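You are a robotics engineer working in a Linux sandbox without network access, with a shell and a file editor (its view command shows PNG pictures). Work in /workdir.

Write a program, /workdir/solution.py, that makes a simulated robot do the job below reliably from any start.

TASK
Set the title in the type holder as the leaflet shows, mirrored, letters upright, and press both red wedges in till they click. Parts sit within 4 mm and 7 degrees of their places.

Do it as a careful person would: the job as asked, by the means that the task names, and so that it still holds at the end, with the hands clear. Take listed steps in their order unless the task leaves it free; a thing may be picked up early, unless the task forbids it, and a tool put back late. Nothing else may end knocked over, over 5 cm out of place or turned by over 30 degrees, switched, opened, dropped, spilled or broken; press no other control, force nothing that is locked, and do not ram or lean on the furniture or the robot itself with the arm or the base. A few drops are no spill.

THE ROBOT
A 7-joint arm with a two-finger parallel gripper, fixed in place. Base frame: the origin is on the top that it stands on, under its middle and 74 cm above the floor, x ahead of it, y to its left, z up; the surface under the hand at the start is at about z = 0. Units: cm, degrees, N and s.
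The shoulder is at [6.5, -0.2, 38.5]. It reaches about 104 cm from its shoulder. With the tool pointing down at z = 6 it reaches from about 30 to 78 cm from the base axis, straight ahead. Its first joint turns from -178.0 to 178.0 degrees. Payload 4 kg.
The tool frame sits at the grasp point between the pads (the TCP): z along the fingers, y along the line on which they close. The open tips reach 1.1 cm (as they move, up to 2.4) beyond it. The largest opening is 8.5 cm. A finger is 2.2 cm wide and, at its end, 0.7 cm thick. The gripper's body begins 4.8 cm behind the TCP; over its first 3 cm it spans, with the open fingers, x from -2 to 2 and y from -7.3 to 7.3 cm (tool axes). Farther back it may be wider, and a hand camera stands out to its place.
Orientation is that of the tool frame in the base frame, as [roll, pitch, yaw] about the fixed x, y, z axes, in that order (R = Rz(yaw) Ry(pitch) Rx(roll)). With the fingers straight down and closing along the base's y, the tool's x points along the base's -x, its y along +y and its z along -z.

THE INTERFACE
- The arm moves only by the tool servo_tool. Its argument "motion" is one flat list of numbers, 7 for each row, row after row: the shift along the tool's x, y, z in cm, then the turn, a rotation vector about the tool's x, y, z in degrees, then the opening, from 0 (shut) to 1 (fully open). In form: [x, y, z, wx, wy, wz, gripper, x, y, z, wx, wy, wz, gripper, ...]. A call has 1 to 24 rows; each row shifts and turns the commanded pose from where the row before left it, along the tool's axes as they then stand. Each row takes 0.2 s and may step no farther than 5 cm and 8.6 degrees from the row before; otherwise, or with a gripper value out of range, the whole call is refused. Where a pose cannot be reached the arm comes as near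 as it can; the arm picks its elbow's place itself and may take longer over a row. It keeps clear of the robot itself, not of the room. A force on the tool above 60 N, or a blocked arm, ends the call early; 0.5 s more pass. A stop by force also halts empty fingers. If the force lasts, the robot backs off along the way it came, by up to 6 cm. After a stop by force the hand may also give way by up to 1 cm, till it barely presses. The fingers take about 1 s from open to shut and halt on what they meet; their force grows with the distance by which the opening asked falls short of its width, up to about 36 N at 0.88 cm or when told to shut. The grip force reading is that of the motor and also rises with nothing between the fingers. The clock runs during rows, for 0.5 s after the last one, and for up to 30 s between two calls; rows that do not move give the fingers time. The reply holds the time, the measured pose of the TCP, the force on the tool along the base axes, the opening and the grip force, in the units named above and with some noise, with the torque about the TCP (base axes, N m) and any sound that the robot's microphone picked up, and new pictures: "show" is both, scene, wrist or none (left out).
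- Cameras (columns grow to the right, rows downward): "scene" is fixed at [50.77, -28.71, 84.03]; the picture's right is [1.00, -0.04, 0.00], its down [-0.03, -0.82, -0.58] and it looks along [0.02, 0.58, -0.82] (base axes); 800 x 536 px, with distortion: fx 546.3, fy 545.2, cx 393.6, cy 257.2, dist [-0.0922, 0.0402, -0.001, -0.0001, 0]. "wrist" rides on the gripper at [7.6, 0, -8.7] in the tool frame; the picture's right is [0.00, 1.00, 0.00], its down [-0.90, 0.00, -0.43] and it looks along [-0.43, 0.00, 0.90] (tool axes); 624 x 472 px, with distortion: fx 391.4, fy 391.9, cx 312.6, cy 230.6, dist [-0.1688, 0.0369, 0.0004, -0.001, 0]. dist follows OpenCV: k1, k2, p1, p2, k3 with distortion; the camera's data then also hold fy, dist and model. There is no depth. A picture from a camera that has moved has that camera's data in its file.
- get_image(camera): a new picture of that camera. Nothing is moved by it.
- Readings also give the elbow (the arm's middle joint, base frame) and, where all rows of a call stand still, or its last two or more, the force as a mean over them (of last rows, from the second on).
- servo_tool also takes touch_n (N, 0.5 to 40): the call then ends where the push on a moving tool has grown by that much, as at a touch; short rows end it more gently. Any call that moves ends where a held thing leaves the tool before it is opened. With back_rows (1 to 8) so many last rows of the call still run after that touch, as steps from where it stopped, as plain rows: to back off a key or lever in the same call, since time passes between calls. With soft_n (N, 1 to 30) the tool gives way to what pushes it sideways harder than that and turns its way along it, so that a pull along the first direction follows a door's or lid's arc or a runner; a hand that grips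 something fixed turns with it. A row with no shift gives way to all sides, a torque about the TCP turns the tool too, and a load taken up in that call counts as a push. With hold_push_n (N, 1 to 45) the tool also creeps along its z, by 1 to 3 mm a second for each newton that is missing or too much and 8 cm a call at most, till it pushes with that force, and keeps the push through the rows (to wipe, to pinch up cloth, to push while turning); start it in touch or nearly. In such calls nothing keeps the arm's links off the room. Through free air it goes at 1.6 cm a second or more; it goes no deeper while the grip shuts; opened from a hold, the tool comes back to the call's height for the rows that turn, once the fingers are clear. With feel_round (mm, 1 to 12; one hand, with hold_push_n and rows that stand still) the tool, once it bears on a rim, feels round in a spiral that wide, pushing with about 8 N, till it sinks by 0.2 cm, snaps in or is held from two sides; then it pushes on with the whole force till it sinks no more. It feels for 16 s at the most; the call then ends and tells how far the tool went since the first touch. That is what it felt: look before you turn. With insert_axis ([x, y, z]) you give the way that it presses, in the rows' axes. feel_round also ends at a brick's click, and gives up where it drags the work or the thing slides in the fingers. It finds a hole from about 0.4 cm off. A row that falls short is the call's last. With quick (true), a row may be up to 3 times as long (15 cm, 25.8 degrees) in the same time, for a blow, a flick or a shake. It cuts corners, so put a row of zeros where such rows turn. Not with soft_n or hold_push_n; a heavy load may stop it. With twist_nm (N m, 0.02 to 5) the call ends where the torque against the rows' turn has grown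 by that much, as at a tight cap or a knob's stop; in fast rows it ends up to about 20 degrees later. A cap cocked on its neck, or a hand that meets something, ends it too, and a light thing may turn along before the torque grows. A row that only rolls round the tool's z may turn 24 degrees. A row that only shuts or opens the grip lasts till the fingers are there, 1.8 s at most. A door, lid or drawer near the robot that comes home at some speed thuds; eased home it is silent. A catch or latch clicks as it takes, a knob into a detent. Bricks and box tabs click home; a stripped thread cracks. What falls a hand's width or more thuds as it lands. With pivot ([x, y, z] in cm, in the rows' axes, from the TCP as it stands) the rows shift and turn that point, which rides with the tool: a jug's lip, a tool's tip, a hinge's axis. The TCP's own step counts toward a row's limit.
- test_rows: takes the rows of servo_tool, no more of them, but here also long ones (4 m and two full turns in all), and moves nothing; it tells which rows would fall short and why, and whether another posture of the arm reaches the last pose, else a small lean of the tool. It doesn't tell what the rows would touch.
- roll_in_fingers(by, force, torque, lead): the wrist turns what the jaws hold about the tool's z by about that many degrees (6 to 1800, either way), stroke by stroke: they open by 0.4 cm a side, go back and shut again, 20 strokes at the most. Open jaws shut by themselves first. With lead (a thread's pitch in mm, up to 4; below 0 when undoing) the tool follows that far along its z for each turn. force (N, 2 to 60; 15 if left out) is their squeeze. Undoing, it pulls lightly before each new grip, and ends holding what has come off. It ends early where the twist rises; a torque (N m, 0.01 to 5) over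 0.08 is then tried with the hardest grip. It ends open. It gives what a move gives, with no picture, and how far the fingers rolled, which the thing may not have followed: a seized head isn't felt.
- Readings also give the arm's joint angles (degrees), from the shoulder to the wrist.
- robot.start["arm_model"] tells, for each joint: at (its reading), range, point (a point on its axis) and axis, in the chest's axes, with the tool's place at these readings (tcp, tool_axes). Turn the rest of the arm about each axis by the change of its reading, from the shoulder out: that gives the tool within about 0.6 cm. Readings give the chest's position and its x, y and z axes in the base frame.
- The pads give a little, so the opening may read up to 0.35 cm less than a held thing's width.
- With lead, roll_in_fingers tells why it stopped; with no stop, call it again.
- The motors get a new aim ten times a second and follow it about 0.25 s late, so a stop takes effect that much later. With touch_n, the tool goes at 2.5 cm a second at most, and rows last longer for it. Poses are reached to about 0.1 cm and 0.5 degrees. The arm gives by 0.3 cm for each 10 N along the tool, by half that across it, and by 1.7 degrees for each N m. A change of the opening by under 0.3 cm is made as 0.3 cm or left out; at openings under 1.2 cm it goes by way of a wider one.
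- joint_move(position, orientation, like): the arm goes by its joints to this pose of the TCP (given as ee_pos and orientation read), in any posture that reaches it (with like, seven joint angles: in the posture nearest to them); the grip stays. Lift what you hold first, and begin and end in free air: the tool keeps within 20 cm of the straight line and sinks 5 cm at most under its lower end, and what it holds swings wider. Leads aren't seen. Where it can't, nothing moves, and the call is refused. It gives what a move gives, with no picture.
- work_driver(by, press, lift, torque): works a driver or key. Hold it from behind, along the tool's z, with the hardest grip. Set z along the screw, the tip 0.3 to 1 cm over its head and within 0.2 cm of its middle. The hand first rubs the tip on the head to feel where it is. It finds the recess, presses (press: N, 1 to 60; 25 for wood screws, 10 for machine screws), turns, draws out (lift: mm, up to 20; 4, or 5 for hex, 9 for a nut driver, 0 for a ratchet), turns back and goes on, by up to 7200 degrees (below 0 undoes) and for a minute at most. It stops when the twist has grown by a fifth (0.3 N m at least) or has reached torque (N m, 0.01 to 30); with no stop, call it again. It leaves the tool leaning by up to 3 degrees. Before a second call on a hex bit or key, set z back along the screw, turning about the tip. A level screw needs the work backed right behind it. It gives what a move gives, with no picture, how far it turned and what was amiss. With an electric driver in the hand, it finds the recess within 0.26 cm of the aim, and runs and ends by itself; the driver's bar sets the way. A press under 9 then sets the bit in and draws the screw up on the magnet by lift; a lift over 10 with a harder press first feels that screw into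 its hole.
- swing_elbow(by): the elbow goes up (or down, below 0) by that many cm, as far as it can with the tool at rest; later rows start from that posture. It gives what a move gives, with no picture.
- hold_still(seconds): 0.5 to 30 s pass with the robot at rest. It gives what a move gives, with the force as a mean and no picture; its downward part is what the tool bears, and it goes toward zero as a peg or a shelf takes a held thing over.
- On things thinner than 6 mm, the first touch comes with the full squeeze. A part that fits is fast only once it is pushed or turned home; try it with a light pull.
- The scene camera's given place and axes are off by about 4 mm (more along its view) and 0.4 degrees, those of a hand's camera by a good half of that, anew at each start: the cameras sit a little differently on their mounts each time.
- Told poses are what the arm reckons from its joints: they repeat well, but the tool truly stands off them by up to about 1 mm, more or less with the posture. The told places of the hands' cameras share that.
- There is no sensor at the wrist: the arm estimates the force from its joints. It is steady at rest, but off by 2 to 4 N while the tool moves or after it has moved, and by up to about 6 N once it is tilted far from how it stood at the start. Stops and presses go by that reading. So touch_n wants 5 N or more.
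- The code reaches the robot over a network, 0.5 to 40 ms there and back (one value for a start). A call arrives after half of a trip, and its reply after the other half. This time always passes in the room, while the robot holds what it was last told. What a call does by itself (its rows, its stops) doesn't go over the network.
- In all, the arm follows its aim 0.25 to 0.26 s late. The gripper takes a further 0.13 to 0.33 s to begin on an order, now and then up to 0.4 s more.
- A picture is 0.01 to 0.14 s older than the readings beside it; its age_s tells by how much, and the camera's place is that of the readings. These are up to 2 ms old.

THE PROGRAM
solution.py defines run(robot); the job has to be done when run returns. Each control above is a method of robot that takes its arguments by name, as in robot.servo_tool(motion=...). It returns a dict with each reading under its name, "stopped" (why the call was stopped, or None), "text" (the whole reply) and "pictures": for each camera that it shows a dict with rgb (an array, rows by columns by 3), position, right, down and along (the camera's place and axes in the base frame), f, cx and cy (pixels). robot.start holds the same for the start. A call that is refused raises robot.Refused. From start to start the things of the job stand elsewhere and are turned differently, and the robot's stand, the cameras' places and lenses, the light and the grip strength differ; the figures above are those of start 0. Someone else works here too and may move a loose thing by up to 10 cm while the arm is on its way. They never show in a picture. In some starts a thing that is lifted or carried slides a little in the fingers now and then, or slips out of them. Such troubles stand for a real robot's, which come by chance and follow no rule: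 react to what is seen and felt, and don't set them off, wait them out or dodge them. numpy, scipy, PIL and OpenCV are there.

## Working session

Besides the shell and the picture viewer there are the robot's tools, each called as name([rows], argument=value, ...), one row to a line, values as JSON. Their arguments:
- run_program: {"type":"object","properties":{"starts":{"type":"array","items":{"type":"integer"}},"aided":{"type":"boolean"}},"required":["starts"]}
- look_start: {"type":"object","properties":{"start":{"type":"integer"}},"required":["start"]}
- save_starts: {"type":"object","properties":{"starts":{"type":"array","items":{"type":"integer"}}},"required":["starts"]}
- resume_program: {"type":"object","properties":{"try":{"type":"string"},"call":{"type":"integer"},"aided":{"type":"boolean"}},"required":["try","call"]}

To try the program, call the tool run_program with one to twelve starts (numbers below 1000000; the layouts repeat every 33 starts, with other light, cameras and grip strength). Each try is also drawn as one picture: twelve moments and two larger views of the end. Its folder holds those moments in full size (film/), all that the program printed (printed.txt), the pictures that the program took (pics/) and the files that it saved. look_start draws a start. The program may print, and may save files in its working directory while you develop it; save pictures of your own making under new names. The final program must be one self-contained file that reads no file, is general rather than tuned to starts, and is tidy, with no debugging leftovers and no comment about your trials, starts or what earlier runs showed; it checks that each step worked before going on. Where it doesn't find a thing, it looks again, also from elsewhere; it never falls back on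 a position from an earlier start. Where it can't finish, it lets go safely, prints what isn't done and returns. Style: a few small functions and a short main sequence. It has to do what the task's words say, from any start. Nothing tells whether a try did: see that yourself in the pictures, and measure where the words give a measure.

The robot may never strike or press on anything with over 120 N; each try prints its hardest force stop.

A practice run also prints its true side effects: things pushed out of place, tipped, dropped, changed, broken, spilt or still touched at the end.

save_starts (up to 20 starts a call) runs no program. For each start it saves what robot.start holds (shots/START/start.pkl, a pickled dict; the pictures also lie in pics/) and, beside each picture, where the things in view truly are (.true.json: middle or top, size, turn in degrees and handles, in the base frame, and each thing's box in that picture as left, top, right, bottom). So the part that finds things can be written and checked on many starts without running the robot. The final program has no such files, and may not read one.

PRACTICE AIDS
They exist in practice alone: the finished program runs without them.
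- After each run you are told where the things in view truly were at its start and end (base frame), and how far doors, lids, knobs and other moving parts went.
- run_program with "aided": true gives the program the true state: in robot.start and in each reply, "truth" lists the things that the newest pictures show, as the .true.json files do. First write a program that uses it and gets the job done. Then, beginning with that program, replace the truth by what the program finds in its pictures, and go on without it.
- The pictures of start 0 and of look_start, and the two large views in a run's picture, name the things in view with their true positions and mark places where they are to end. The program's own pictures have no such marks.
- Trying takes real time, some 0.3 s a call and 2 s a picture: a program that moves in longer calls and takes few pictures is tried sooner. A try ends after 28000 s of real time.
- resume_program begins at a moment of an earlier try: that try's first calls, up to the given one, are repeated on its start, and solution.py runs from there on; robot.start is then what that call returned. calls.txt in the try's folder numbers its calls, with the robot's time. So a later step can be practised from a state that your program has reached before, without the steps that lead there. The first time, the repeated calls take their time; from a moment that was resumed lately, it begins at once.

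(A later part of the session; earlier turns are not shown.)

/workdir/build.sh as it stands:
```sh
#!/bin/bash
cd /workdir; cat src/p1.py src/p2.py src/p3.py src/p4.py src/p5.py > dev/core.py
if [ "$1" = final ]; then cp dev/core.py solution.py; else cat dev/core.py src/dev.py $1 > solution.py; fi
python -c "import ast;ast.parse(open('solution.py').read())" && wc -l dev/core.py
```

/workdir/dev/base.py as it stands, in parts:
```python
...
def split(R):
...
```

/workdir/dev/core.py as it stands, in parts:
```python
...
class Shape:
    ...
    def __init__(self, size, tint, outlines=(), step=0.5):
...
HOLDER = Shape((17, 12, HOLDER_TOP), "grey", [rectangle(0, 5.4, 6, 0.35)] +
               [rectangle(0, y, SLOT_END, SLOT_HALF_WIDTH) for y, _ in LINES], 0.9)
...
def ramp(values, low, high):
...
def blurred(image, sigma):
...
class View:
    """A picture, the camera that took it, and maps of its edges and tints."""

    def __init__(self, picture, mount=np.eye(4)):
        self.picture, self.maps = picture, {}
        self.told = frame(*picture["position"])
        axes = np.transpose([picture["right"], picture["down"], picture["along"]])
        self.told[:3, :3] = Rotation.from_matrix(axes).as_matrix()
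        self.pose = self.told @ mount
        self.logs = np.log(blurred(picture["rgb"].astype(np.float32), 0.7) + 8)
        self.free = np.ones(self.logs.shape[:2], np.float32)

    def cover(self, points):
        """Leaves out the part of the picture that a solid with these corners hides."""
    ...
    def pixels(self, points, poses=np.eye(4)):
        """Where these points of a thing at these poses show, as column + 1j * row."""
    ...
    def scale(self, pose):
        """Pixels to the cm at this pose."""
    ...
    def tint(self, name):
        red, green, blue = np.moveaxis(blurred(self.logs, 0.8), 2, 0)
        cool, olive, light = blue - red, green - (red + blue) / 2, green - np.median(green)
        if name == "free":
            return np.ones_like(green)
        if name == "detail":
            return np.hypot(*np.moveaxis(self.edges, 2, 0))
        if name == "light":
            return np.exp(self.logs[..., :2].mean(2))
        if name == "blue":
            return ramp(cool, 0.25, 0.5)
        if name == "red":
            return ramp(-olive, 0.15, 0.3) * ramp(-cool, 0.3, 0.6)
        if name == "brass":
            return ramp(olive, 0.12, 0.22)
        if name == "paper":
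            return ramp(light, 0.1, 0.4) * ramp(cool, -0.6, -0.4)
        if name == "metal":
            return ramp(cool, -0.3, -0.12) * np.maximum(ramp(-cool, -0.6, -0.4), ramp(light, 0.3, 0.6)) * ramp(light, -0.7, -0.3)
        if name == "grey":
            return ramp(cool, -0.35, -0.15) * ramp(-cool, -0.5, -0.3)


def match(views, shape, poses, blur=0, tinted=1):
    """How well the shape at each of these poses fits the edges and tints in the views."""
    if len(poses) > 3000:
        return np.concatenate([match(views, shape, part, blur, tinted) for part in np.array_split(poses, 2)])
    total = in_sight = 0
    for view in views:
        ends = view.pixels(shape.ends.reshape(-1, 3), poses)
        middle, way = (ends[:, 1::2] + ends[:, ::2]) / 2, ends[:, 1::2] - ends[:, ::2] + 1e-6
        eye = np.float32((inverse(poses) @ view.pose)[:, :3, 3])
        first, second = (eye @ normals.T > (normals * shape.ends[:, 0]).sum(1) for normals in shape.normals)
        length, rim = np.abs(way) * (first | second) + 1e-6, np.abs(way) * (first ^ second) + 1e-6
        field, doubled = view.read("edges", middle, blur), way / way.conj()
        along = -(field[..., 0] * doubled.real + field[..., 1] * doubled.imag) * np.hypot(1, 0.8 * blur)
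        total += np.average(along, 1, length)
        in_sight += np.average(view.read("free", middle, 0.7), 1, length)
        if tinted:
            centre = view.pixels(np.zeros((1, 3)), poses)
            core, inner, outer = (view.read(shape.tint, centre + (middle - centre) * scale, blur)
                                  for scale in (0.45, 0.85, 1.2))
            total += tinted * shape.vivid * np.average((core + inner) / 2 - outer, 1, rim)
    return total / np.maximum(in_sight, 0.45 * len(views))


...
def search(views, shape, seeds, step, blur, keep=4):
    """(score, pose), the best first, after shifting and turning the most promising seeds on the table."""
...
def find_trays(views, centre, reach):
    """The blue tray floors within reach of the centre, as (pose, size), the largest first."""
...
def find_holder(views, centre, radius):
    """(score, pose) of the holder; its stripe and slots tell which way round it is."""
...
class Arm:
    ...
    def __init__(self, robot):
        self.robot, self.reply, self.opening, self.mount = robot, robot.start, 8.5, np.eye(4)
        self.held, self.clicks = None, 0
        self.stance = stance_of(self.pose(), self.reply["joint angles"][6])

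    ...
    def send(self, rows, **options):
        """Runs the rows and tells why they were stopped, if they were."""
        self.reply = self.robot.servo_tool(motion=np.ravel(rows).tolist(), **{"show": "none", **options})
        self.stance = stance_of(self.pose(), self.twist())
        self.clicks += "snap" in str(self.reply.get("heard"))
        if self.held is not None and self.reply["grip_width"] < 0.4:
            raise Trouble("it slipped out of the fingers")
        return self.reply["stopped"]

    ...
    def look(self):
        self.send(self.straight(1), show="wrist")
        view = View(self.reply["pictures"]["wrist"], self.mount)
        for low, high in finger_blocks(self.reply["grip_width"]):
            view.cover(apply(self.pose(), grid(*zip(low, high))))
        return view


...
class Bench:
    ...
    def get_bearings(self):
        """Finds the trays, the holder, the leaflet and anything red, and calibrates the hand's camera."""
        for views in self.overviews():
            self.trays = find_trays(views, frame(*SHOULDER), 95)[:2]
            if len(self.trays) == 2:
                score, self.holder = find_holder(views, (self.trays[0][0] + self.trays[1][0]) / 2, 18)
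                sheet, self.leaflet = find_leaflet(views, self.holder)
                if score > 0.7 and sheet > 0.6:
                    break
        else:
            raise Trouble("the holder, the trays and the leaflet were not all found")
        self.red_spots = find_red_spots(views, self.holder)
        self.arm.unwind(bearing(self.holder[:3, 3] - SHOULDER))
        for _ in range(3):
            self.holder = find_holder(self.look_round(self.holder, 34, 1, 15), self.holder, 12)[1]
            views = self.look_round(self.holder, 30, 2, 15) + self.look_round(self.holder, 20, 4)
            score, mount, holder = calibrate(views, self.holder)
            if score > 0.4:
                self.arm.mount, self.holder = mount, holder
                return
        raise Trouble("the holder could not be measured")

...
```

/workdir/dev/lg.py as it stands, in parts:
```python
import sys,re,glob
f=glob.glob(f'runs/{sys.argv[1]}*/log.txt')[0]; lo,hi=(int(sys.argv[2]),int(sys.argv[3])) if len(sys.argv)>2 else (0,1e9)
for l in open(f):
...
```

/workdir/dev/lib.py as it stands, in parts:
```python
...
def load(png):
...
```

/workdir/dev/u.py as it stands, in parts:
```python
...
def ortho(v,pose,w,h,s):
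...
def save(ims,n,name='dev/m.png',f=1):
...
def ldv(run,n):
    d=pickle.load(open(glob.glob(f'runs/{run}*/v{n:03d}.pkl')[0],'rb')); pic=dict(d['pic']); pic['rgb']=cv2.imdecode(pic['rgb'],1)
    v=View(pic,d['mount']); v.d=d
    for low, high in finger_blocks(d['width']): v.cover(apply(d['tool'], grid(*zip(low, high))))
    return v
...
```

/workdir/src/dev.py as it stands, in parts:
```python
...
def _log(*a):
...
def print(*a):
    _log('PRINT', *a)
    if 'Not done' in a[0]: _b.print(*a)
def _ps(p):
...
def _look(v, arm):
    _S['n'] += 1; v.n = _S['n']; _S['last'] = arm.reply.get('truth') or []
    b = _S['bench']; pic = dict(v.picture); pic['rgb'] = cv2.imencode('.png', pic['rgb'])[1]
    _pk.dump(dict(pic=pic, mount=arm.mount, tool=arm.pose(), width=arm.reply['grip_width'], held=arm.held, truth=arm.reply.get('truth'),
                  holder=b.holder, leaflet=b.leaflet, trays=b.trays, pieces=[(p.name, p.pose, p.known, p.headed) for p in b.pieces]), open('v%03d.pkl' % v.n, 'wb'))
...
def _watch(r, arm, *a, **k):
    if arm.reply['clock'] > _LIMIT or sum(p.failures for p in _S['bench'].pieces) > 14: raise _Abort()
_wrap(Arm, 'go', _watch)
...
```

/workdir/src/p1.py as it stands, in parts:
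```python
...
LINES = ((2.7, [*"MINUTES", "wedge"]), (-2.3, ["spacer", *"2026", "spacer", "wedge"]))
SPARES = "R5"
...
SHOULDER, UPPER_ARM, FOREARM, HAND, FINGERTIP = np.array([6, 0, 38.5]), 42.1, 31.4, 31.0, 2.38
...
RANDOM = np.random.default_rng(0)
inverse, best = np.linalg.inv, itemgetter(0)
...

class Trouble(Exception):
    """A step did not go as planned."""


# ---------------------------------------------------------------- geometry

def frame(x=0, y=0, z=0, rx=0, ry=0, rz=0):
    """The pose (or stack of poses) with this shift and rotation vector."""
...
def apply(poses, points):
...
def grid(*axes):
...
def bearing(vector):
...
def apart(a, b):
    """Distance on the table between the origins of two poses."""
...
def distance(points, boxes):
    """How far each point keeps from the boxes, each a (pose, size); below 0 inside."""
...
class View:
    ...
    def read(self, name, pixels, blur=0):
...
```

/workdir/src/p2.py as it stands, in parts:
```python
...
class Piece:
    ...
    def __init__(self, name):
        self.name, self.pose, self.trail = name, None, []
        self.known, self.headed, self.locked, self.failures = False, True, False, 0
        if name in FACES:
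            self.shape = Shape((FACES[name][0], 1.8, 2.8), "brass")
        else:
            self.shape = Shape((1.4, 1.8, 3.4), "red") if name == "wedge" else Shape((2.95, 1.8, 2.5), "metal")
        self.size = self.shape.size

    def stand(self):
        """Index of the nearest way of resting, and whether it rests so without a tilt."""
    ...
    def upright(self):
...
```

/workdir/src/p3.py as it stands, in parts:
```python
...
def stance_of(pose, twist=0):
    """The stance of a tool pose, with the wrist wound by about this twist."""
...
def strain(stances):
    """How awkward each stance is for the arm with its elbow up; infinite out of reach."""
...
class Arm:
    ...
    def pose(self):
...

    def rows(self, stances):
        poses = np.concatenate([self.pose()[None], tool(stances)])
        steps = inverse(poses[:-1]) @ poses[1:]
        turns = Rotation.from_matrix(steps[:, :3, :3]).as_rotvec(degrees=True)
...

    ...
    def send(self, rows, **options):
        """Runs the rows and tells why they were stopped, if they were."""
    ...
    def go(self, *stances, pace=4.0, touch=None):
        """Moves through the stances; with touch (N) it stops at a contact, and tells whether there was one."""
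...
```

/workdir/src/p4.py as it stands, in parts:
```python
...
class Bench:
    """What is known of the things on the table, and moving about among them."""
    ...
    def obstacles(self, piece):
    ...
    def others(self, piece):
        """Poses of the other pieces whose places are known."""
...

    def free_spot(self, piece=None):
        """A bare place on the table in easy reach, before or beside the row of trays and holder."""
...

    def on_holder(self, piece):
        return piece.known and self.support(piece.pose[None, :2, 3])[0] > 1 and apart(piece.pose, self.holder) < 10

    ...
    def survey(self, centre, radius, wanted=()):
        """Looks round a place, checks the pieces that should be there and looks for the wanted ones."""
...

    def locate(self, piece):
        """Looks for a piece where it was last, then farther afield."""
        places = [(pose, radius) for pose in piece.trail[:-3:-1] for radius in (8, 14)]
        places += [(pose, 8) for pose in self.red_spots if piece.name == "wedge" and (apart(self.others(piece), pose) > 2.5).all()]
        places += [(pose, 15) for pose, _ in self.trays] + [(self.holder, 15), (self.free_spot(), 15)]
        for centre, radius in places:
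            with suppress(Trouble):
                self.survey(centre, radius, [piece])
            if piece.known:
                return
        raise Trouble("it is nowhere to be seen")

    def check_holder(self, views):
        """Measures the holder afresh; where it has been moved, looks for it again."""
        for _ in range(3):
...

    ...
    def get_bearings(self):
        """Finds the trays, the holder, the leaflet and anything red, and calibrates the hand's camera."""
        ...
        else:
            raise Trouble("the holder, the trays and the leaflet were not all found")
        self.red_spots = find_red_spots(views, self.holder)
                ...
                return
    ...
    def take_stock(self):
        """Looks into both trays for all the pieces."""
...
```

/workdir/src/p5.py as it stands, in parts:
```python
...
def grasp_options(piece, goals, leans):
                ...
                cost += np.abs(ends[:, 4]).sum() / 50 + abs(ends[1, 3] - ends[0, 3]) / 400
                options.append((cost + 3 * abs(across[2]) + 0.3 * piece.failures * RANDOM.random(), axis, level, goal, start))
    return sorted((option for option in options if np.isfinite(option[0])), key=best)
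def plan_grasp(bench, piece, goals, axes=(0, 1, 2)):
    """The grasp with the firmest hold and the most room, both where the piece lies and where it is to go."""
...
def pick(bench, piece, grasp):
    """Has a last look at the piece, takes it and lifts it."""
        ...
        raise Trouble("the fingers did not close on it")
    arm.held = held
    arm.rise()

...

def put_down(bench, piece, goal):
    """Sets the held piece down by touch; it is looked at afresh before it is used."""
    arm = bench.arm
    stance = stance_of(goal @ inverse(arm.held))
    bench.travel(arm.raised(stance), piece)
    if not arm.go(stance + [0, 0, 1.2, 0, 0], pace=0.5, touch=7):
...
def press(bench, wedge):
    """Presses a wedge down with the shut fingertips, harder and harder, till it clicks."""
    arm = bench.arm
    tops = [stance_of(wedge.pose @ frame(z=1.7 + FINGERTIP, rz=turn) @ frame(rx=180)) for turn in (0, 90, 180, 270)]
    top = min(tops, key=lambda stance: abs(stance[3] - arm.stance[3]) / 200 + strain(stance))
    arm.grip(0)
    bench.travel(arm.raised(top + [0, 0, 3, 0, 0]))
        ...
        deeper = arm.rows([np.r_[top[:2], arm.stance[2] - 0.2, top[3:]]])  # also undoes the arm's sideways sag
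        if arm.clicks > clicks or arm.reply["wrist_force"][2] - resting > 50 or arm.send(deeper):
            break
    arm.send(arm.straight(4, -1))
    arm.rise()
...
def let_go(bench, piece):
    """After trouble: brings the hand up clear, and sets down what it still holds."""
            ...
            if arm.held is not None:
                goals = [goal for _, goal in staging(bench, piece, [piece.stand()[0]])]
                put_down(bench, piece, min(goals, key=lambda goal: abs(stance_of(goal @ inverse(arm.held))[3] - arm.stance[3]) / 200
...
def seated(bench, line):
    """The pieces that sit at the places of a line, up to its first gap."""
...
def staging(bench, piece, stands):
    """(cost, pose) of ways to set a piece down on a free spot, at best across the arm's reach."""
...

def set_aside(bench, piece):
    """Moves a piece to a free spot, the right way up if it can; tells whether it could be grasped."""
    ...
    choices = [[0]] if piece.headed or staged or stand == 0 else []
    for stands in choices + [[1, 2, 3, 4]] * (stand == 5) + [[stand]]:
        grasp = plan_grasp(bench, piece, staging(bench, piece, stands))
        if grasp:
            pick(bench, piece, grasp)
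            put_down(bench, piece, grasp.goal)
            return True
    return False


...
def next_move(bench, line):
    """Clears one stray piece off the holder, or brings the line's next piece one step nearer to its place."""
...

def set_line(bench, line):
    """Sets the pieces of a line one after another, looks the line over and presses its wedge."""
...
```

View /workdir/dev/m.png

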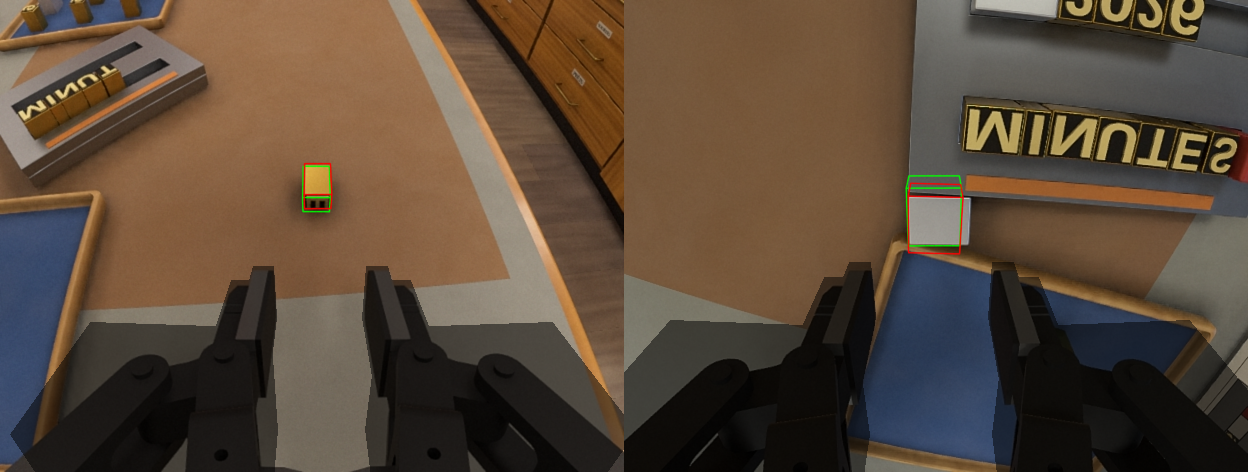

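```bash
cd /workdir && python - <<'E'
def sub(f,a,b):
    s=open(f).read(); assert s.count(a)==1,(f,a,s.count(a)); open(f,'w').write(s.replace(a,b))
def between(f,a,b,new):
    s=open(f).read(); i=s.index(a); j=s.index(b,i) if b else len(s); open(f,'w').write(s[:i]+new+s[j:])
sub('src/p1.py','''class Trouble(Exception):
    """A step did not go as planned."""
''','''class Trouble(Exception):
    """A step did not go as planned."""


class GiveUp(Exception):
    """The job cannot be finished."""
''')
sub('src/p2.py','self.known, self.headed, self.locked, self.failures = False, True, False, 0','self.known, self.headed, self.locked, self.tries = False, True, False, 0')
sub('src/p3.py','''    def rows(self, stances):''','''    def handiest(self, poses):
        """Of these tool poses, the stance that is easiest to take up from here."""
        return min(map(stance_of, poses), key=lambda stance: abs(stance[3] - self.stance[3]) / 200 + strain(stance))

    def rows(self, stances):''')
between('src/p4.py','    def free_spot','    def on_holder','''    def table(self, along, back):
        """Places on the table, so far along the row of trays and so far towards the leaflet from the holder."""
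        row = frame(*self.holder[:2, 3], rz=bearing(self.leaflet[:, 0]))
        return frame(*apply(row, grid(along, back, [0])).T)

    def free_spot(self, piece=None):
        """A bare place in easy reach, before or beside the trays and the holder."""
        places = self.table(np.arange(-42, 43, 2), np.arange(-26, 1, 2))
        room = distance(places[:, :3, 3], self.obstacles(piece) + [(spot, (3, 3, 3)) for spot in self.red_spots])
        stretch = np.maximum(np.abs(apart(places, frame(*SHOULDER)) - 49) - 5, 0)
        return places[np.argmin(stretch - np.minimum(room, 10) + 0.1 * apart(places, self.holder))]

''')
between('src/p4.py','    def locate','    def check_holder','''    def locate(self, piece):
        """Looks for a piece where it was last, then all over the table."""
        places = [(pose, radius) for pose in piece.trail[:-3:-1] for radius in (8, 14)]
        if piece.name == "wedge":
            places += [(spot, 8) for spot in self.red_spots if (apart(self.others(piece), spot) > 2.5).all()]
        sweep = sorted(self.table(range(-40, 41, 20), (-18, 2)), key=lambda spot: apart(spot, [self.holder, *piece.trail][-1]))
        for centre, radius in 2 * (places + [(spot, 15) for spot in sweep]):
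            with suppress(Trouble):
                self.survey(centre, radius, [piece])
            if piece.known:
                return
        raise GiveUp(f"the {piece.name} is nowhere to be seen")

''')
sub('src/p4.py','raise Trouble("the holder, the trays and the leaflet were not all found")','raise GiveUp("the holder, the trays and the leaflet were not all found")')
sub('src/p5.py','0.3 * piece.failures * RANDOM.random()','0.2 * max(piece.tries - 2, 0) * RANDOM.random()')
sub('src/p5.py','''def put_down(bench, piece, goal):
    """Sets the held piece down by touch; it is looked at afresh before it is used."""
    arm = bench.arm
    stance = stance_of(goal @ inverse(arm.held))
''','''def put_down(bench, piece, goals):
    """Sets the held piece down by touch at one of these poses; it is looked at afresh before it is used."""
    arm = bench.arm
    stance = arm.handiest(goals @ inverse(arm.held))
''')
sub('src/p5.py','put_down(bench, piece, grasp.goal)','put_down(bench, piece, [grasp.goal])')
between('src/p5.py','                goals = [goal for _, goal in staging','            return\n','''                put_down(bench, piece, [goal for _, goal in staging(bench, piece, piece.stand()[:1])])
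''')
sub('src/p5.py','''    tops = [stance_of(wedge.pose @ frame(z=1.7 + FINGERTIP, rz=turn) @ frame(rx=180)) for turn in (0, 90, 180, 270)]
    top = min(tops, key=lambda stance: abs(stance[3] - arm.stance[3]) / 200 + strain(stance))
''','''    top = arm.handiest(wedge.pose @ frame(z=wedge.size[2] / 2 + FINGERTIP, rz=(0, 90, 180, 270)) @ frame(rx=180))
''')
sub('src/p5.py','''        if arm.clicks > clicks or arm.reply["wrist_force"][2] - resting > 50 or arm.send(deeper):
            break
''','''        at_limit = arm.reply["wrist_force"][2] - resting > 50 or arm.stance[2] < top[2] - 0.8
        if arm.clicks > clicks or at_limit or arm.send(deeper):
            break
''')
between('src/p5.py','def set_line',None,'''def work_on_line(bench, line):
    """Makes the next move on a line, or looks it over and presses its wedge; tells whether it is locked."""
    pieces = seated(bench, line)
    if len(pieces) < len(line[1]):
        next_move(bench, line)
        return False
    bench.busy = pieces[-1]
    bench.survey(bench.holder @ frame(y=line[0]), 8.5)
    if seated(bench, line) == pieces:
        press(bench, pieces[-1])
        for piece in pieces:
            piece.locked = True
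    return pieces[-1].locked


def mind_spare(bench, piece):
    """Stands a spare type up again if it has been upset; tells whether it stands as it did."""
    bench.busy, piece.known = piece, False
    bench.locate(piece)
    if piece.upright() and piece.pose[:3, 0] @ piece.trail[0][:3, 0] > np.cos(np.radians(20)):
        return True
    if not carry(bench, piece, [(0, piece.trail[0])]) and not set_aside(bench, piece):
        raise Trouble("it cannot be grasped")
    return False


def persevere(bench, step, subject):
    """Repeats a step till it tells that all is done; after trouble, the piece concerned is looked for afresh."""
    while bench.busy.tries < 30:
        try:
            if step(bench, subject):
                return
        except (Trouble, bench.arm.robot.Refused) as trouble:
            print(f"{bench.busy.name}: {trouble}")
            bench.busy.known = False
            let_go(bench, bench.busy)
        bench.busy.tries += 1
    raise GiveUp(f"the {bench.busy.name} could not be set")


def run(robot):
    bench, undone = Bench(robot), [" ".join(names) for _, names in LINES] + ["checking the spare types"]
    try:
        bench.get_bearings()
        bench.take_stock()
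        for line in LINES:
            persevere(bench, work_on_line, line)
            undone.pop(0)
        for piece in bench.pieces:
            if piece.name in SPARES and piece.trail:
                persevere(bench, mind_spare, piece)
    except (GiveUp, Trouble, robot.Refused) as trouble:
        print(f"Not done, as {trouble}:", "; ".join(undone))
    with suppress(Trouble, robot.Refused):
        bench.arm.go(np.r_[bench.arm.stance[:2], max(20, bench.arm.stance[2]), bench.arm.stance[3:]])
''')
sub('src/p5.py','''    for stands in choices + [[1, 2, 3, 4]] * (stand == 5) + [[stand]]:
        grasp = plan_grasp(bench, piece, staging(bench, piece, stands))
        if grasp:
            pick(bench, piece, grasp)
            put_down(bench, piece, [grasp.goal])
            return True
    return False
''','''    choices += [[1, 2, 3, 4]] * (stand == 5) + [[stand]]
    return any(carry(bench, piece, staging(bench, piece, stands)) for stands in choices)
''')
sub('src/p5.py','''def set_aside(bench, piece):''','''def carry(bench, piece, goals):
    """Takes a piece to one of these goals; tells whether it could be grasped for that."""
    grasp = plan_grasp(bench, piece, goals)
    if grasp:
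        pick(bench, piece, grasp)
        put_down(bench, piece, [grasp.goal])
    return bool(grasp)


def set_aside(bench, piece):''')
s=open('src/dev.py').read().replace("sum(p.failures for p in _S['bench'].pieces) > 14","_S.get('f', 0) > 14").replace("    _log('PRINT', *a)\n","    _log('PRINT', *a); _S['f'] = _S.get('f', 0) + 1\n")
open('src/dev.py','w').write(s)
E
./build.sh; sed -n '/^def press/,/^def let_go/p' src/p5.py; cat dev/s2.py
```

```text
1170 dev/core.py
def press(bench, wedge):
    """Presses a wedge down with the shut fingertips, harder and harder, till it clicks."""
    arm = bench.arm
    top = arm.handiest(wedge.pose @ frame(z=wedge.size[2] / 2 + FINGERTIP, rz=(0, 90, 180, 270)) @ frame(rx=180))
    arm.grip(0)
    bench.travel(arm.raised(top + [0, 0, 3, 0, 0]))
    resting, clicks = arm.reply["wrist_force"][2], arm.clicks
    arm.go(top - [0, 0, 0.5, 0, 0], pace=0.25, touch=6)
    for _ in range(20):
        deeper = arm.rows([np.r_[top[:2], arm.stance[2] - 0.2, top[3:]]])  # also undoes the arm's sideways sag
        at_limit = arm.reply["wrist_force"][2] - resting > 50 or arm.stance[2] < top[2] - 0.8
        if arm.clicks > clicks or at_limit or arm.send(deeper):
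            break
    arm.send(arm.straight(4, -1))
    arm.rise()
    if arm.clicks == clicks:
        raise Trouble("it did not click")


def let_go(bench, piece):
exec(open('dev/core.py').read());exec(open('dev/u.py').read())
for k in range(int(sys.argv[1]),int(sys.argv[2])):
    s=pickle.load(open(f'shots/{k}/start.pkl','rb'));v=View(s['pictures']['scene'])
    H=json.load(open(f'shots/{k}/pics/000_scene.true.json'))['things'][0]
    T=find_trays([v],frame(40),70)[:2]
    if len(T)<2: print(k,'trays',end=' | '); continue
    sc,h=find_holder([v],(T[0][0]+T[1][0])/2,18); sl,l=find_leaflet([v],h)
    ax=frame(*((T[0][0]+T[1][0])/2)[:3,3],rz=bearing(l[:,0]))
    print(k,'%.2f %.1f %.0f l%.2f'%(sc,np.hypot(*(h[:2,3]-H['centre'][:2])),wrap(bearing(h[:,0])-H['yaw']),sl),(inverse(ax)@l)[:2,3].round(),len(find_red_spots([v],h)),end=' | ')
```

```bash
cd /workdir && cat > dev/ed.py <<'E'
def sub(f,a,b):
    f=f'src/{f}.py'; s=open(f).read(); assert s.count(a)==1,(f,a,s.count(a)); open(f,'w').write(s.replace(a,b))
def between(f,a,b,new):
    f=f'src/{f}.py'; s=open(f).read(); i=s.index(a); j=s.index(b,i) if b else len(s); open(f,'w').write(s[:i]+new+s[j:])
E
python - <<'E'
exec(open('dev/ed.py').read())
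sub('p3','self.held, self.clicks = None, 0','self.held, self.clicked = None, False')
sub('p3','self.clicks += "snap"','self.clicked |= "snap"')
sub('p5','    arm.held = held\n','    arm.held, arm.clicked = held, False\n')
sub('p5','resting, clicks = arm.reply["wrist_force"][2], arm.clicks','resting = arm.reply["wrist_force"][2]')
sub('p5','if arm.clicks > clicks or at_limit','if arm.clicked or at_limit')
sub('p5','if arm.clicks == clicks:','if not arm.clicked:')
between('p5','    pieces = seated(bench, line)\n    if len(pieces) <','def mind_spare','''    pieces = seated(bench, line)
    if len(pieces) < len(line[1]):
        next_move(bench, line)
    elif not bench.arm.clicked:
        bench.busy = pieces[-1]
        bench.survey(bench.holder @ frame(y=line[0]), 8.5)
        if seated(bench, line) == pieces:
            press(bench, pieces[-1])
    else:
        for piece in pieces:
            piece.locked = True
        return True
    return False


''')
sub('p5','bench.busy, piece.known = piece, False\n','bench.busy = piece\n')
E
./build.sh; sed -i 's/frame(40),70/frame(*SHOULDER),95/' dev/s2.py dev/plan_all.py; rm dev/cache_28.pkl; (python dev/plan_all.py 0 17 > dev/pa1.txt 2>&1 &) ; python dev/plan_all.py 17 33 > dev/pa2.txt 2>&1; sleep 20; cat dev/pa1.txt dev/pa2.txt
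```

```text
1172 dev/core.py
0 r50 M:-20 T:-30 S:-30 [lying r86 up:NONE flat:50>50 -30>60 -30>60] 16s
1 r48 M:-30 U:-30 T:-30 S:-30 [lying r79 up:-30>60 flat:30>30 -30>60 -30>60] 22s
2 r45 T:40 [lying r82 up:NONE flat:30>30 -30>60 -30>60] 21s
3 r48 T:-30 [lying r85 up:NONE flat:40>40 -30>60 -30>60] 18s
4 r47 M:-20 I:-20 U:-30 T:-30 S:-30 [lying r85 up:NONE flat:30>30 -30>60 -30>60] 19s
5 r47 M:-20 T:-30 S:-30 [lying r82 up:-30>60 flat:30>30 -30>60 -30>60] 28s
6 r48 M:-20 T:-30 S:-30 [lying r86 up:NONE flat:40>40 -30>60 -30>60] 22s
7 r45 T:-30 S:-30 [lying r83 up:NONE flat:20>20 -30>60 -30>60] [lying r80 up:NONE flat:30>30 -30>60 -30>60] 23s
8 r46 T:40 [lying r82 up:NONE flat:20>20 -30>60 -30>60] 19s
9 r42 M:-30 U:-30 T:-30 E:-30 S:-30 [lying r80 up:NONE flat:20>20 -30>60 -30>60] 16s
10 r42 M:-30 I:-30 U:-30 T:-30 E:-30 S:-30 [lying r79 up:NONE flat:-20>-20 -30>60 -30>60] 17s
11 r49 T:40 17s
12 r51 M:-30 T:-30 [lying r82 up:NONE flat:20>20 -30>60 -30>60] 22s
13 r52 I:-20 T:-30 S:-30 [lying r86 up:NONE flat:40>40 -30>60 -30>60] 16s
14 r49 M:-30 T:40 [lying r80 up:NONE flat:20>20 -30>60 -30>60] [lying r84 up:NONE flat:40>40 -30>60 -30>60] 26s
15 r44 M:-20 N:-30 U:-30 T:-30 E:-30 S:-30 [lying r81 up:-30>60 flat:30>30 -30>60 -30>60] 19s
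16 r47 T:40 [lying r87 up:NONE flat:30>30 -30>60 -30>60] [lying r82 up:NONE flat:40>40 -30>60 -30>60] 33s
17 r47 M:-30 U:-30 T:-30 E:-30 S:-30 [lying r83 up:NONE flat:40>40 -30>60 -30>60] 19s
18 r45 T:-30 [lying r85 up:NONE flat:30>30 -30>60 -30>60] [lying r80 up:-30>60 flat:-20>-20 -30>60 -30>60] 33s
19 r51 M:-20 N:-30 U:-30 T:-30 E:-30 S:-30 [lying r85 up:NONE flat:30>30 -30>60 -30>60] [lying r81 up:NONE flat:20>20 -30>60 -30>60] 25s
20 r44 M:-30 I:-30 U:-30 T:-30 S:-30 [lying r73 up:NONE flat:10>10 -30>60 -30>60] [lying r79 up:NONE flat:20>20 -30>60 -30>60] 20s
21 r43 M:-30 U:-30 T:40 S:-30 [lying r78 up:NONE flat:20>20 -30>60 -30>60] 22s
22 r50 T:-30 [lying r80 up:NONE flat:20>20 -30>60 -30>60] 17s
23 r48 T:40 [lying r83 up:-30>60 flat:30>30 -30>60 -30>60] [lying r86 up:NONE flat:30>30 -30>60 -30>60] 28s
24 r45 E:40 [lying r76 up:-30>60 flat:20>20 -30>60 -30>60] 25s
25 r46 T:40 [lying r84 up:-30>60 flat:30>30 -30>60 -30>60] [lying r82 up:NONE flat:30>30 -30>60 -30>60] 25s
26 r52 M:-20 T:-30 S:-30 [lying r83 up:NONE flat:30>30 -30>60 -30>60] 20s
27 r45 T:-30 [lying r84 up:-30>60 flat:30>30 -30>60 -30>60] 20s
28 r51 T:20 spacer:-20 wedge:60 29s
29 r49 M:-20 N:-30 U:-30 T:-30 E:-30 S:-30 [lying r84 up:-30>60 flat:30>30 -30>60 -30>60] [lying r80 up:NONE flat:20>20 -30>60 60>-30] 24s
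30 r47 M:-30 T:-30 S:-30 [lying r83 up:-30>60 flat:30>30 -30>60 -30>60] 21s
31 r29 wedge:-30 spacer:-30 2:50 0:50 2:50 spacer:-30 [lying r29 up:NONE flat:0>0 -30>60 -30>60] 40s
32 r48 M:-30 N:-30 U:-30 T:-30 E:-30 S:-30 [lying r80 up:-30>60 flat:30>30 -30>60 -30>60] [lying r81 up:NONE flat:20>20 -30>60 -30>60] 26s
```

save_starts(starts=[99,100,101,102,103,104,105,106,107,108,109,110,111,112,113,114,115,116,117,118])

```text
shots/99: start.pkl, pics/000_scene.true.json, pics/000_wrist.true.json
shots/100: start.pkl, pics/000_scene.true.json, pics/000_wrist.true.json
shots/101: start.pkl, pics/000_scene.true.json, pics/000_wrist.true.json
shots/102: start.pkl, pics/000_scene.true.json, pics/000_wrist.true.json
shots/103: start.pkl, pics/000_scene.true.json, pics/000_wrist.true.json
shots/104: start.pkl, pics/000_scene.true.json, pics/000_wrist.true.json
shots/105: start.pkl, pics/000_scene.true.json, pics/000_wrist.true.json
shots/106: start.pkl, pics/000_scene.true.json, pics/000_wrist.true.json
shots/107: start.pkl, pics/000_scene.true.json, pics/000_wrist.true.json
shots/108: start.pkl, pics/000_scene.true.json, pics/000_wrist.true.json
shots/109: start.pkl, pics/000_scene.true.json, pics/000_wrist.true.json
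shots/110: start.pkl, pics/000_scene.true.json, pics/000_wrist.true.json
shots/111: start.pkl, pics/000_scene.true.json, pics/000_wrist.true.json
shots/112: start.pkl, pics/000_scene.true.json, pics/000_wrist.true.json
shots/113: start.pkl, pics/000_scene.true.json, pics/000_wrist.true.json
shots/114: start.pkl, pics/000_scene.true.json, pics/000_wrist.true.json
shots/115: start.pkl, pics/000_scene.true.json, pics/000_wrist.true.json
shots/116: start.pkl, pics/000_scene.true.json, pics/000_wrist.true.json
shots/117: start.pkl, pics/000_scene.true.json, pics/000_wrist.true.json
shots/118: start.pkl, pics/000_scene.true.json, pics/000_wrist.true.json
```

```bash
cd /workdir && (python dev/s2.py 99 119 > dev/pa1.txt 2>&1 &) ; python dev/s2.py 16 36; sleep 15; echo; cat dev/pa1.txt
```

```text
16 1.05 2.0 -1 l1.01 [-0. 24.] 2 | 17 1.27 0.7 0 l0.98 [-3. 23.] 2 | 18 1.08 0.7 -0 l0.84 [ 1. 23.] 2 | 19 1.24 1.4 -0 l0.80 [-4. 22.] 2 | 20 1.25 0.6 0 l1.05 [ 8. 21.] 2 | 21 1.08 0.6 0 l1.00 [ 9. 24.] 2 | 22 1.38 0.4 1 l1.01 [-3. 23.] 2 | 23 1.27 1.4 1 l0.94 [ 1. 24.] 2 | 24 1.49 0.8 -0 l1.13 [-1. 23.] 2 | 25 1.02 1.4 -1 l1.09 [ 1. 23.] 2 | 26 1.33 1.0 0 l1.13 [ 1. 25.] 4 | 27 1.15 0.8 0 l1.15 [ 6. 23.] 2 | 28 1.03 2.1 1 l0.94 [-3. 24.] 2 | 29 1.40 0.8 -0 l1.10 [ 6. 21.] 2 | 30 1.37 0.3 -0 l0.91 [-0. 23.] 2 | 31 0.92 3.4 1 l1.00 [-1. 24.] 2 | 32 1.21 1.7 -0 l1.15 [-1. 23.] 2 | 33 1.20 1.2 1 l1.22 [-3. 25.] 2 | 34 1.29 0.7 -1 l1.06 [ 1. 24.] 2 | 35 1.12 0.8 0 l1.09 [-1. 24.] 2 | 
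99 1.25 0.5 -0 l1.01 [-3. 24.] 2 | 100 1.33 1.2 -0 l1.15 [ 1. 25.] 2 | 101 1.20 0.8 1 l1.14 [-1. 24.] 2 | 102 1.33 1.2 1 l0.98 [ 0. 24.] 3 | 103 1.22 0.9 0 l1.13 [ 4. 23.] 2 | 104 trays | 105 0.97 0.3 -1 l0.85 [-4. 23.] 2 | 106 1.13 0.1 0 l0.97 [-1. 23.] 2 | 107 1.21 0.7 0 l1.05 [-0. 23.] 2 | 108 0.87 3.3 179 l1.19 [ 6. 21.] 2 | 109 1.18 0.9 0 l1.19 [ 2. 23.] 2 | 110 1.38 0.3 -1 l1.10 [ 6. 23.] 3 | 111 1.24 0.7 -1 l1.16 [ 3. 23.] 2 | 112 1.33 0.5 0 l1.06 [-2. 24.] 3 | 113 1.58 0.7 -1 l1.00 [ 8. 24.] 2 | 114 1.34 0.1 -1 l1.17 [ 1. 23.] 2 | 115 1.04 1.0 -0 l0.90 [-1. 23.] 2 | 116 1.13 1.6 -1 l0.98 [-2. 23.] 2 | 117 0.86 3.9 -180 l1.14 [ 1. 23.] 2 | 118 1.10 2.4 -179 l1.03 [-5. 23.] 2 | 
```

```bash
cd /workdir && cat > dev/t6.py <<'E'
exec(open('dev/core.py').read()); exec(open('dev/u.py').read())
ims=[]
for k in (104,108,117,118):
    s=pickle.load(open(f'shots/{k}/start.pkl','rb'));v=View(s['pictures']['scene'])
    ims.append(v.picture['rgb'])
save(ims,2,f=.7)
import os
for cam in('scene','wrist'):
  R=[]
  for k in sorted(map(int,os.listdir('shots'))):
    s=pickle.load(open(f'shots/{k}/start.pkl','rb'));v=View(s['pictures'][cam]); L=v.logs.reshape(-1,3)
    top=L[L[:,1]>np.percentile(L[:,1],96)].mean(0); R.append([k,top[2]-top[0],top[1]-(top[0]+top[2])/2,np.exp(top[1])-8,np.exp(np.median(L[:,1]))-8])
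  R=np.array(R); print(cam,np.nanpercentile(R[:,1:],[0,10,50,90,100],axis=0).T)
E
python dev/t6.py 2>/dev/null
```

```text
scene [[ -0.35  -0.26  -0.2   -0.12   0.  ]
 [ -0.     0.01   0.03   0.05   0.06]
 [154.13 169.69 187.24 217.96 242.77]
 [ 94.17 101.18 116.26 136.45 149.03]]
wrist [[ -0.31  -0.26  -0.2   -0.12  -0.01]
 [ -0.     0.02   0.04   0.05   0.06]
 [130.46 164.28 188.73 218.4  253.1 ]
 [ 73.88  98.73 118.23 138.83 162.29]]
```

View /workdir/dev/m.png

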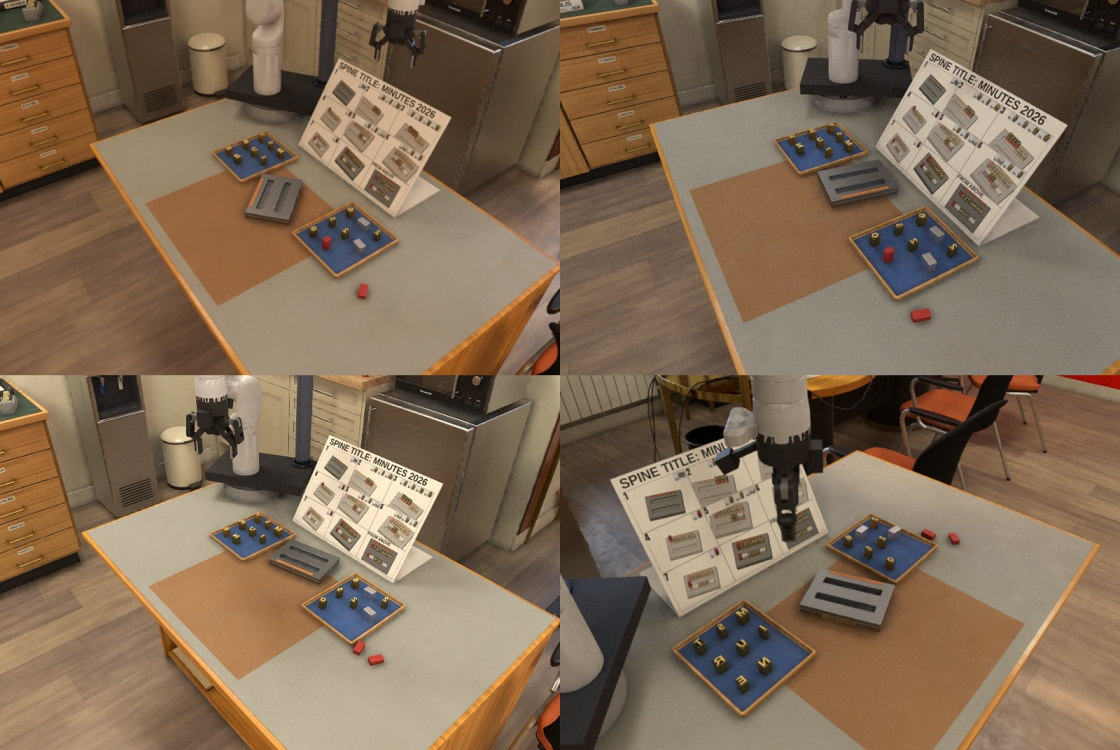

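```bash
cd /workdir && cat > dev/t6.py <<'E'
exec(open('dev/core.py').read()); exec(open('dev/u.py').read())
import os
ims=[]
k=104
s=pickle.load(open(f'shots/{k}/start.pkl','rb'));v=View(s['pictures']['scene'])
im=ortho(v,frame(42,22,.5),60,70,7); ims.append(im)
v.picture=dict(v.picture,rgb=np.dstack([v.tint('blue')*255]*3)); ims.append(ortho(v,frame(42,22,.5),60,70,7))
save(ims,2)
R=[]
for k in sorted(map(int,os.listdir('shots'))):
    s=pickle.load(open(f'shots/{k}/start.pkl','rb'));v=View(s['pictures']['scene'])
    T=find_trays([v],frame(*SHOULDER),95); 
    v.maps['c',0]=v.logs[...,2]-v.logs[...,0]
    c=[np.percentile(v.read('c',v.pixels(grid(np.arange(-8,8.),np.arange(-8,8.),[.5]),t[0])),70) for t in T]
    R.append([k,len(T),min(c),np.median(v.maps['c',0]),min(t[1].min() for t in T),max(t[1].max() for t in T)])
R=np.array(R); print(np.percentile(R[:,1:],[0,5,50,95,100],axis=0).T)
E
python dev/t6.py 2>/dev/null
```

```text
[[ 1.    2.    2.    2.    2.  ]
 [ 0.38  0.45  0.52  0.64  0.75]
 [-0.49 -0.4  -0.34 -0.16 -0.12]
 [13.73 13.94 15.01 15.55 15.66]
 [17.73 18.2  18.74 19.05 19.32]]
```

View /workdir/dev/m.png

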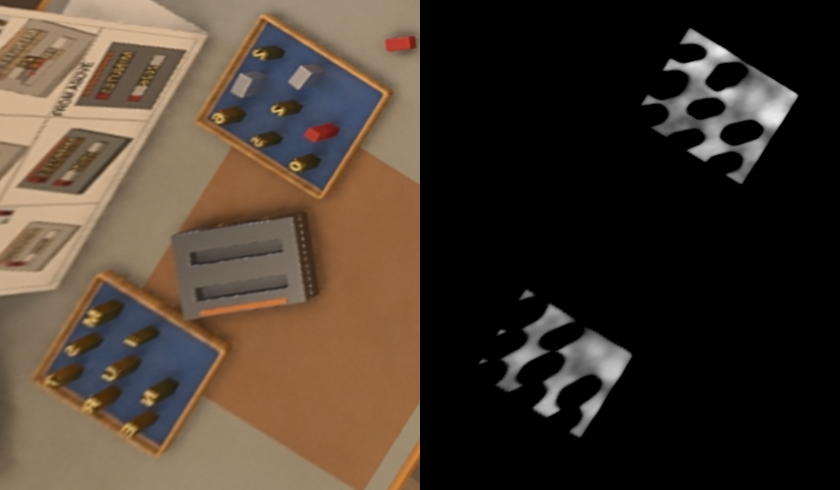

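```bash
cd /workdir && cat > dev/t6.py <<'E'
exec(open('dev/core.py').read()); exec(open('dev/u.py').read())
import os
def co(c): return np.array([c[2]-c[0],c[1]-(c[0]+c[2])/2])
def top(v):
    L=v.logs.reshape(-1,3); return co(np.median(L[L.min(1)>np.percentile(L.min(1),85)],0))
for run in ['013_start0','013_start1','013_start2']+['016_start%d/'%k for k in (3,4,5,7,16,20,31)]:
    k=int(run.split('start')[1].strip('/'))
    s=pickle.load(open(f'shots/{k}/start.pkl','rb'))
    V=[ldv(run.strip('/')+'/../'+run.strip('/')+'/../'+run.strip('/')[:-1]+'['+run.strip('/')[-1]+']',n) if 0 else None for n in range(0)]
    def l(n):
        d=pickle.load(open(f'runs/{run}/v{n:03d}.pkl','rb')); pic=dict(d['pic']); pic['rgb']=cv2.imdecode(pic['rgb'],1); v=View(pic,d['mount']); v.d=d; return v
    V=[l(n) for n in range(1,12)]
    v=V[8]; v.maps['c',0]=v.logs[...,2]-v.logs[...,0]
    bl=np.percentile(v.read('c',v.pixels(grid(np.arange(-6,6.),np.arange(-6,6.),[.5]),v.d['trays'][0][0])),[20,70])
    print(k,'scene',top(View(s['pictures']['scene'])),'w0',top(View(s['pictures']['wrist'])),'w1',top(V[0]),np.array([top(v)[0] for v in V[1:7]]),'blue',bl-top(V[0])[0])
R=[]
for k in sorted(map(int,os.listdir('shots'))):
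    s=pickle.load(open(f'shots/{k}/start.pkl','rb'));v=View(s['pictures']['scene'])
    T=find_trays([v],frame(*SHOULDER),95); 
    v.maps['c',0]=v.logs[...,2]-v.logs[...,0]
    c=[np.percentile(v.read('c',v.pixels(grid(np.arange(-8,8.),np.arange(-8,8.),[.5]),t[0])),70) for t in T]
    R.append([*top(v),min(c)-top(v)[0],*(top(View(s['pictures']['wrist']))-top(v))])
R=np.array(R); print(np.percentile(R,[0,5,50,95,100],axis=0).T)
E
python dev/t6.py
```

```text
0 scene [-0.12  0.02] w0 [-0.15  0.02] w1 [-0.1   0.02] [-0.12 -0.09 -0.08 -0.09 -0.13 -0.1 ] blue [0.59 0.67]
1 scene [-0.22  0.04] w0 [-0.23  0.04] w1 [-0.23  0.04] [-0.22 -0.2  -0.19 -0.16 -0.14 -0.19] blue [0.45 0.7 ]
2 scene [-0.19  0.04] w0 [-0.19  0.04] w1 [-0.21  0.02] [-0.19 -0.18 -0.15 -0.16 -0.19 -0.12] blue [0.58 0.72]
3 scene [-0.17  0.04] w0 [-0.12  0.04] w1 [-0.11  0.04] [-0.1  -0.1  -0.08 -0.05 -0.04 -0.07] blue [0.63 0.7 ]
4 scene [-0.2   0.01] w0 [-0.14  0.02] w1 [-0.09  0.01] [-0.14 -0.09 -0.09 -0.1  -0.06 -0.09] blue [0.62 0.67]
5 scene [-0.16  0.01] w0 [-0.14  0.  ] w1 [-0.16  0.02] [-0.16 -0.15 -0.08 -0.1  -0.15 -0.14] blue [0.61 0.7 ]
7 scene [-0.17  0.03] w0 [-0.21  0.02] w1 [-0.19  0.02] [-0.17 -0.15 -0.12 -0.17 -0.1  -0.11] blue [0.63 0.72]
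16 scene [-0.15  0.02] w0 [-0.17  0.03] w1 [-0.15  0.02] [-0.15 -0.16 -0.14 -0.14 -0.16 -0.1 ] blue [0.63 0.68]
20 scene [-0.23  0.03] w0 [-0.14  0.05] w1 [-0.09  0.03] [-0.1  -0.1  -0.13 -0.13 -0.08 -0.06] blue [0.6  0.65]
31 scene [-0.13  0.02] w0 [-0.12  0.02] w1 [-0.12  0.03] [-0.1  -0.09 -0.08 -0.07 -0.1  -0.05] blue [0.59 0.7 ]
[[-0.27 -0.24 -0.17 -0.06  0.04]
 [ 0.01  0.01  0.04  0.05  0.07]
 [ 0.64  0.66  0.7   0.71  0.72]
 [-0.23 -0.12 -0.    0.08  0.12]
 [-0.04 -0.03 -0.    0.02  0.04]]
```

```bash
cd /workdir && python - <<'E'
exec(open('dev/ed.py').read())
sub('p1','def __init__(self, picture, mount=np.eye(4)):','def __init__(self, picture, mount=np.eye(4), white=None):')
sub('p1','''        self.logs = np.log(blurred(picture["rgb"].astype(np.float32), 0.7) + 8)
''','''        logs = np.log(blurred(picture["rgb"].astype(np.float32), 0.7) + 8)
        self.white = np.median(logs[logs.min(2) >= np.percentile(logs.min(2), 85)], 0) if white is None else white
        self.logs = logs - (self.white - self.white.mean())
''')
between('p1','''        if name == "red":''','def match','''        if name == "red":
            return ramp(-olive, 0.18, 0.33) * ramp(-cool, 0.15, 0.45)
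        if name == "brass":
            return ramp(olive, 0.09, 0.19)
        if name == "paper":
            return ramp(light, 0.1, 0.4) * ramp(cool, -0.45, -0.25)
        if name == "metal":
            not_tray = np.maximum(ramp(-cool, -0.75, -0.55), ramp(light, 0.3, 0.6))
            return ramp(cool, -0.15, 0.03) * not_tray * ramp(light, -0.7, -0.3)
        return ramp(cool, -0.2, 0) * ramp(-cool, -0.65, -0.45)  # grey


''')
sub('p3','''        self.robot, self.reply, self.opening, self.mount = robot, robot.start, 8.5, np.eye(4)
        self.held, self.clicked = None, False
''','''        self.robot, self.reply = robot, robot.start
        self.opening, self.held, self.clicked = 8.5, None, False
        self.mount, self.white = np.eye(4), None  # how the hand's camera sits, and its colour cast
''')
sub('p3','self.reply["pictures"]["wrist"], self.mount)','self.reply["pictures"]["wrist"], self.mount, self.white)')
sub('p4','self.arm.mount, self.holder = mount, holder','self.holder, self.arm.mount, self.arm.white = holder, mount, views[0].white')
s=open('src/dev.py').read().replace('mount=arm.mount,','mount=arm.mount, white=arm.white,'); open('src/dev.py','w').write(s)
s=open('dev/u.py').read().replace("v=View(pic,d['mount'])","v=View(pic,d['mount'],d.get('white',np.float32([.07,.03,-.07])))").replace("glob.glob(f'runs/{run}*/v{n:03d}.pkl')[0]","sorted(glob.glob(f'runs/{run}*/v{n:03d}.pkl'))[0]"); open('dev/u.py','w').write(s)
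s=open('dev/lg.py').read().replace("f=glob.glob(f'runs/{sys.argv[1]}*/log.txt')[0]","f=sorted(glob.glob(f'runs/{sys.argv[1]}*/log.txt'))[0]"); open('dev/lg.py','w').write(s)
E
./build.sh; (python dev/s2.py 99 119 > dev/pa1.txt 2>&1 &) ; python dev/s2.py 0 20; sleep 15; echo; cat dev/pa1.txt
```

```text
1175 dev/core.py
0 1.25 0.5 0 l1.05 [-3. 25.] 2 | 1 1.27 0.8 -1 l1.14 [ 1. 24.] 2 | 2 1.19 0.2 1 l0.93 [-1. 24.] 2 | 3 1.29 1.1 0 l0.96 [ 1. 24.] 2 | 4 0.99 0.4 -0 l0.99 [ 4. 23.] 2 | 5 1.61 0.3 -0 l0.81 [ 3. 23.] 2 | 6 1.16 0.7 -1 l1.16 [-4. 23.] 2 | 7 1.14 2.0 -0 l0.85 [-2. 23.] 2 | 8 1.16 0.5 0 l1.05 [ 0. 23.] 2 | 9 1.22 0.5 0 l1.19 [ 7. 22.] 2 | 10 1.00 1.2 -0 l0.96 [ 1. 23.] 2 | 11 1.15 0.6 -1 l1.17 [ 6. 22.] 2 | 12 1.25 1.8 -0 l1.08 [ 3. 24.] 4 | 13 1.24 1.3 0 l1.02 [-2. 24.] 2 | 14 1.21 0.6 -0 l1.09 [ 8. 25.] 2 | 15 1.17 1.2 0 l1.09 [ 1. 23.] 2 | 16 1.04 2.0 -1 l1.01 [-0. 24.] 2 | 17 1.26 0.8 0 l0.98 [-3. 23.] 2 | 18 1.00 0.7 0 l0.84 [ 1. 23.] 2 | 19 1.23 1.4 0 l0.80 [-4. 22.] 2 | 
99 1.20 0.5 -0 l1.01 [-3. 24.] 2 | 100 1.27 1.2 -0 l1.15 [ 1. 25.] 2 | 101 1.11 0.8 0 l1.14 [-1. 24.] 2 | 102 1.32 1.2 1 l0.98 [ 0. 24.] 3 | 103 1.19 0.9 -0 l1.13 [ 4. 23.] 2 | 104 1.30 0.9 1 l1.04 [ 3. 23.] 2 | 105 0.99 0.3 -1 l0.85 [-4. 23.] 2 | 106 1.12 0.1 0 l0.97 [-1. 23.] 2 | 107 1.20 0.7 0 l1.05 [-0. 23.] 2 | 108 0.87 3.3 179 l1.19 [ 6. 21.] 2 | 109 1.19 0.9 0 l1.19 [ 2. 23.] 2 | 110 1.26 0.3 -0 l1.09 [ 6. 23.] 3 | 111 1.27 0.7 -1 l1.16 [ 3. 23.] 2 | 112 1.32 0.5 0 l1.06 [-2. 24.] 4 | 113 1.57 0.7 -1 l1.00 [ 8. 24.] 2 | 114 1.28 0.1 -1 l1.17 [ 1. 23.] 2 | 115 1.03 1.0 -0 l0.90 [-1. 23.] 2 | 116 1.20 1.6 -1 l0.98 [-2. 23.] 2 | 117 0.86 3.9 -180 l1.14 [ 1. 23.] 2 | 118 1.06 2.4 -179 l1.03 [-5. 23.] 2 | 
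```

```bash
cd /workdir && cat > dev/t6.py <<'E'
exec(open('dev/core.py').read()); exec(open('dev/u.py').read())
for run in ['013_start0','013_start1','013_start2']+['016_start%d'%k for k in (3,4,5,7,16,20,31)]:
    v=ldv(run,1); views=[v]; sc,pose=find_holder(views,v.d['holder'],12); blur=.35*v.scale(pose)
    print(run,'%.2f'%sc,'%.2f'%max(search(views,HOLDER,(pose@frame(0,s,rz=180))[None],.5,blur/2,1)[0][0] for s in(-.4,0,.4)),end=' | ')
E
python dev/t6.py
```

```text
013_start0 1.43 1.13 | 013_start1 1.52 1.19 | 013_start2 1.34 1.03 | 016_start3 1.43 1.22 | 016_start4 1.24 0.95 | 016_start5 1.44 1.18 | 016_start7 1.53 1.17 | 016_start16 1.04 0.89 | 016_start20 1.43 1.09 | 016_start31 1.27 0.94 | 
```

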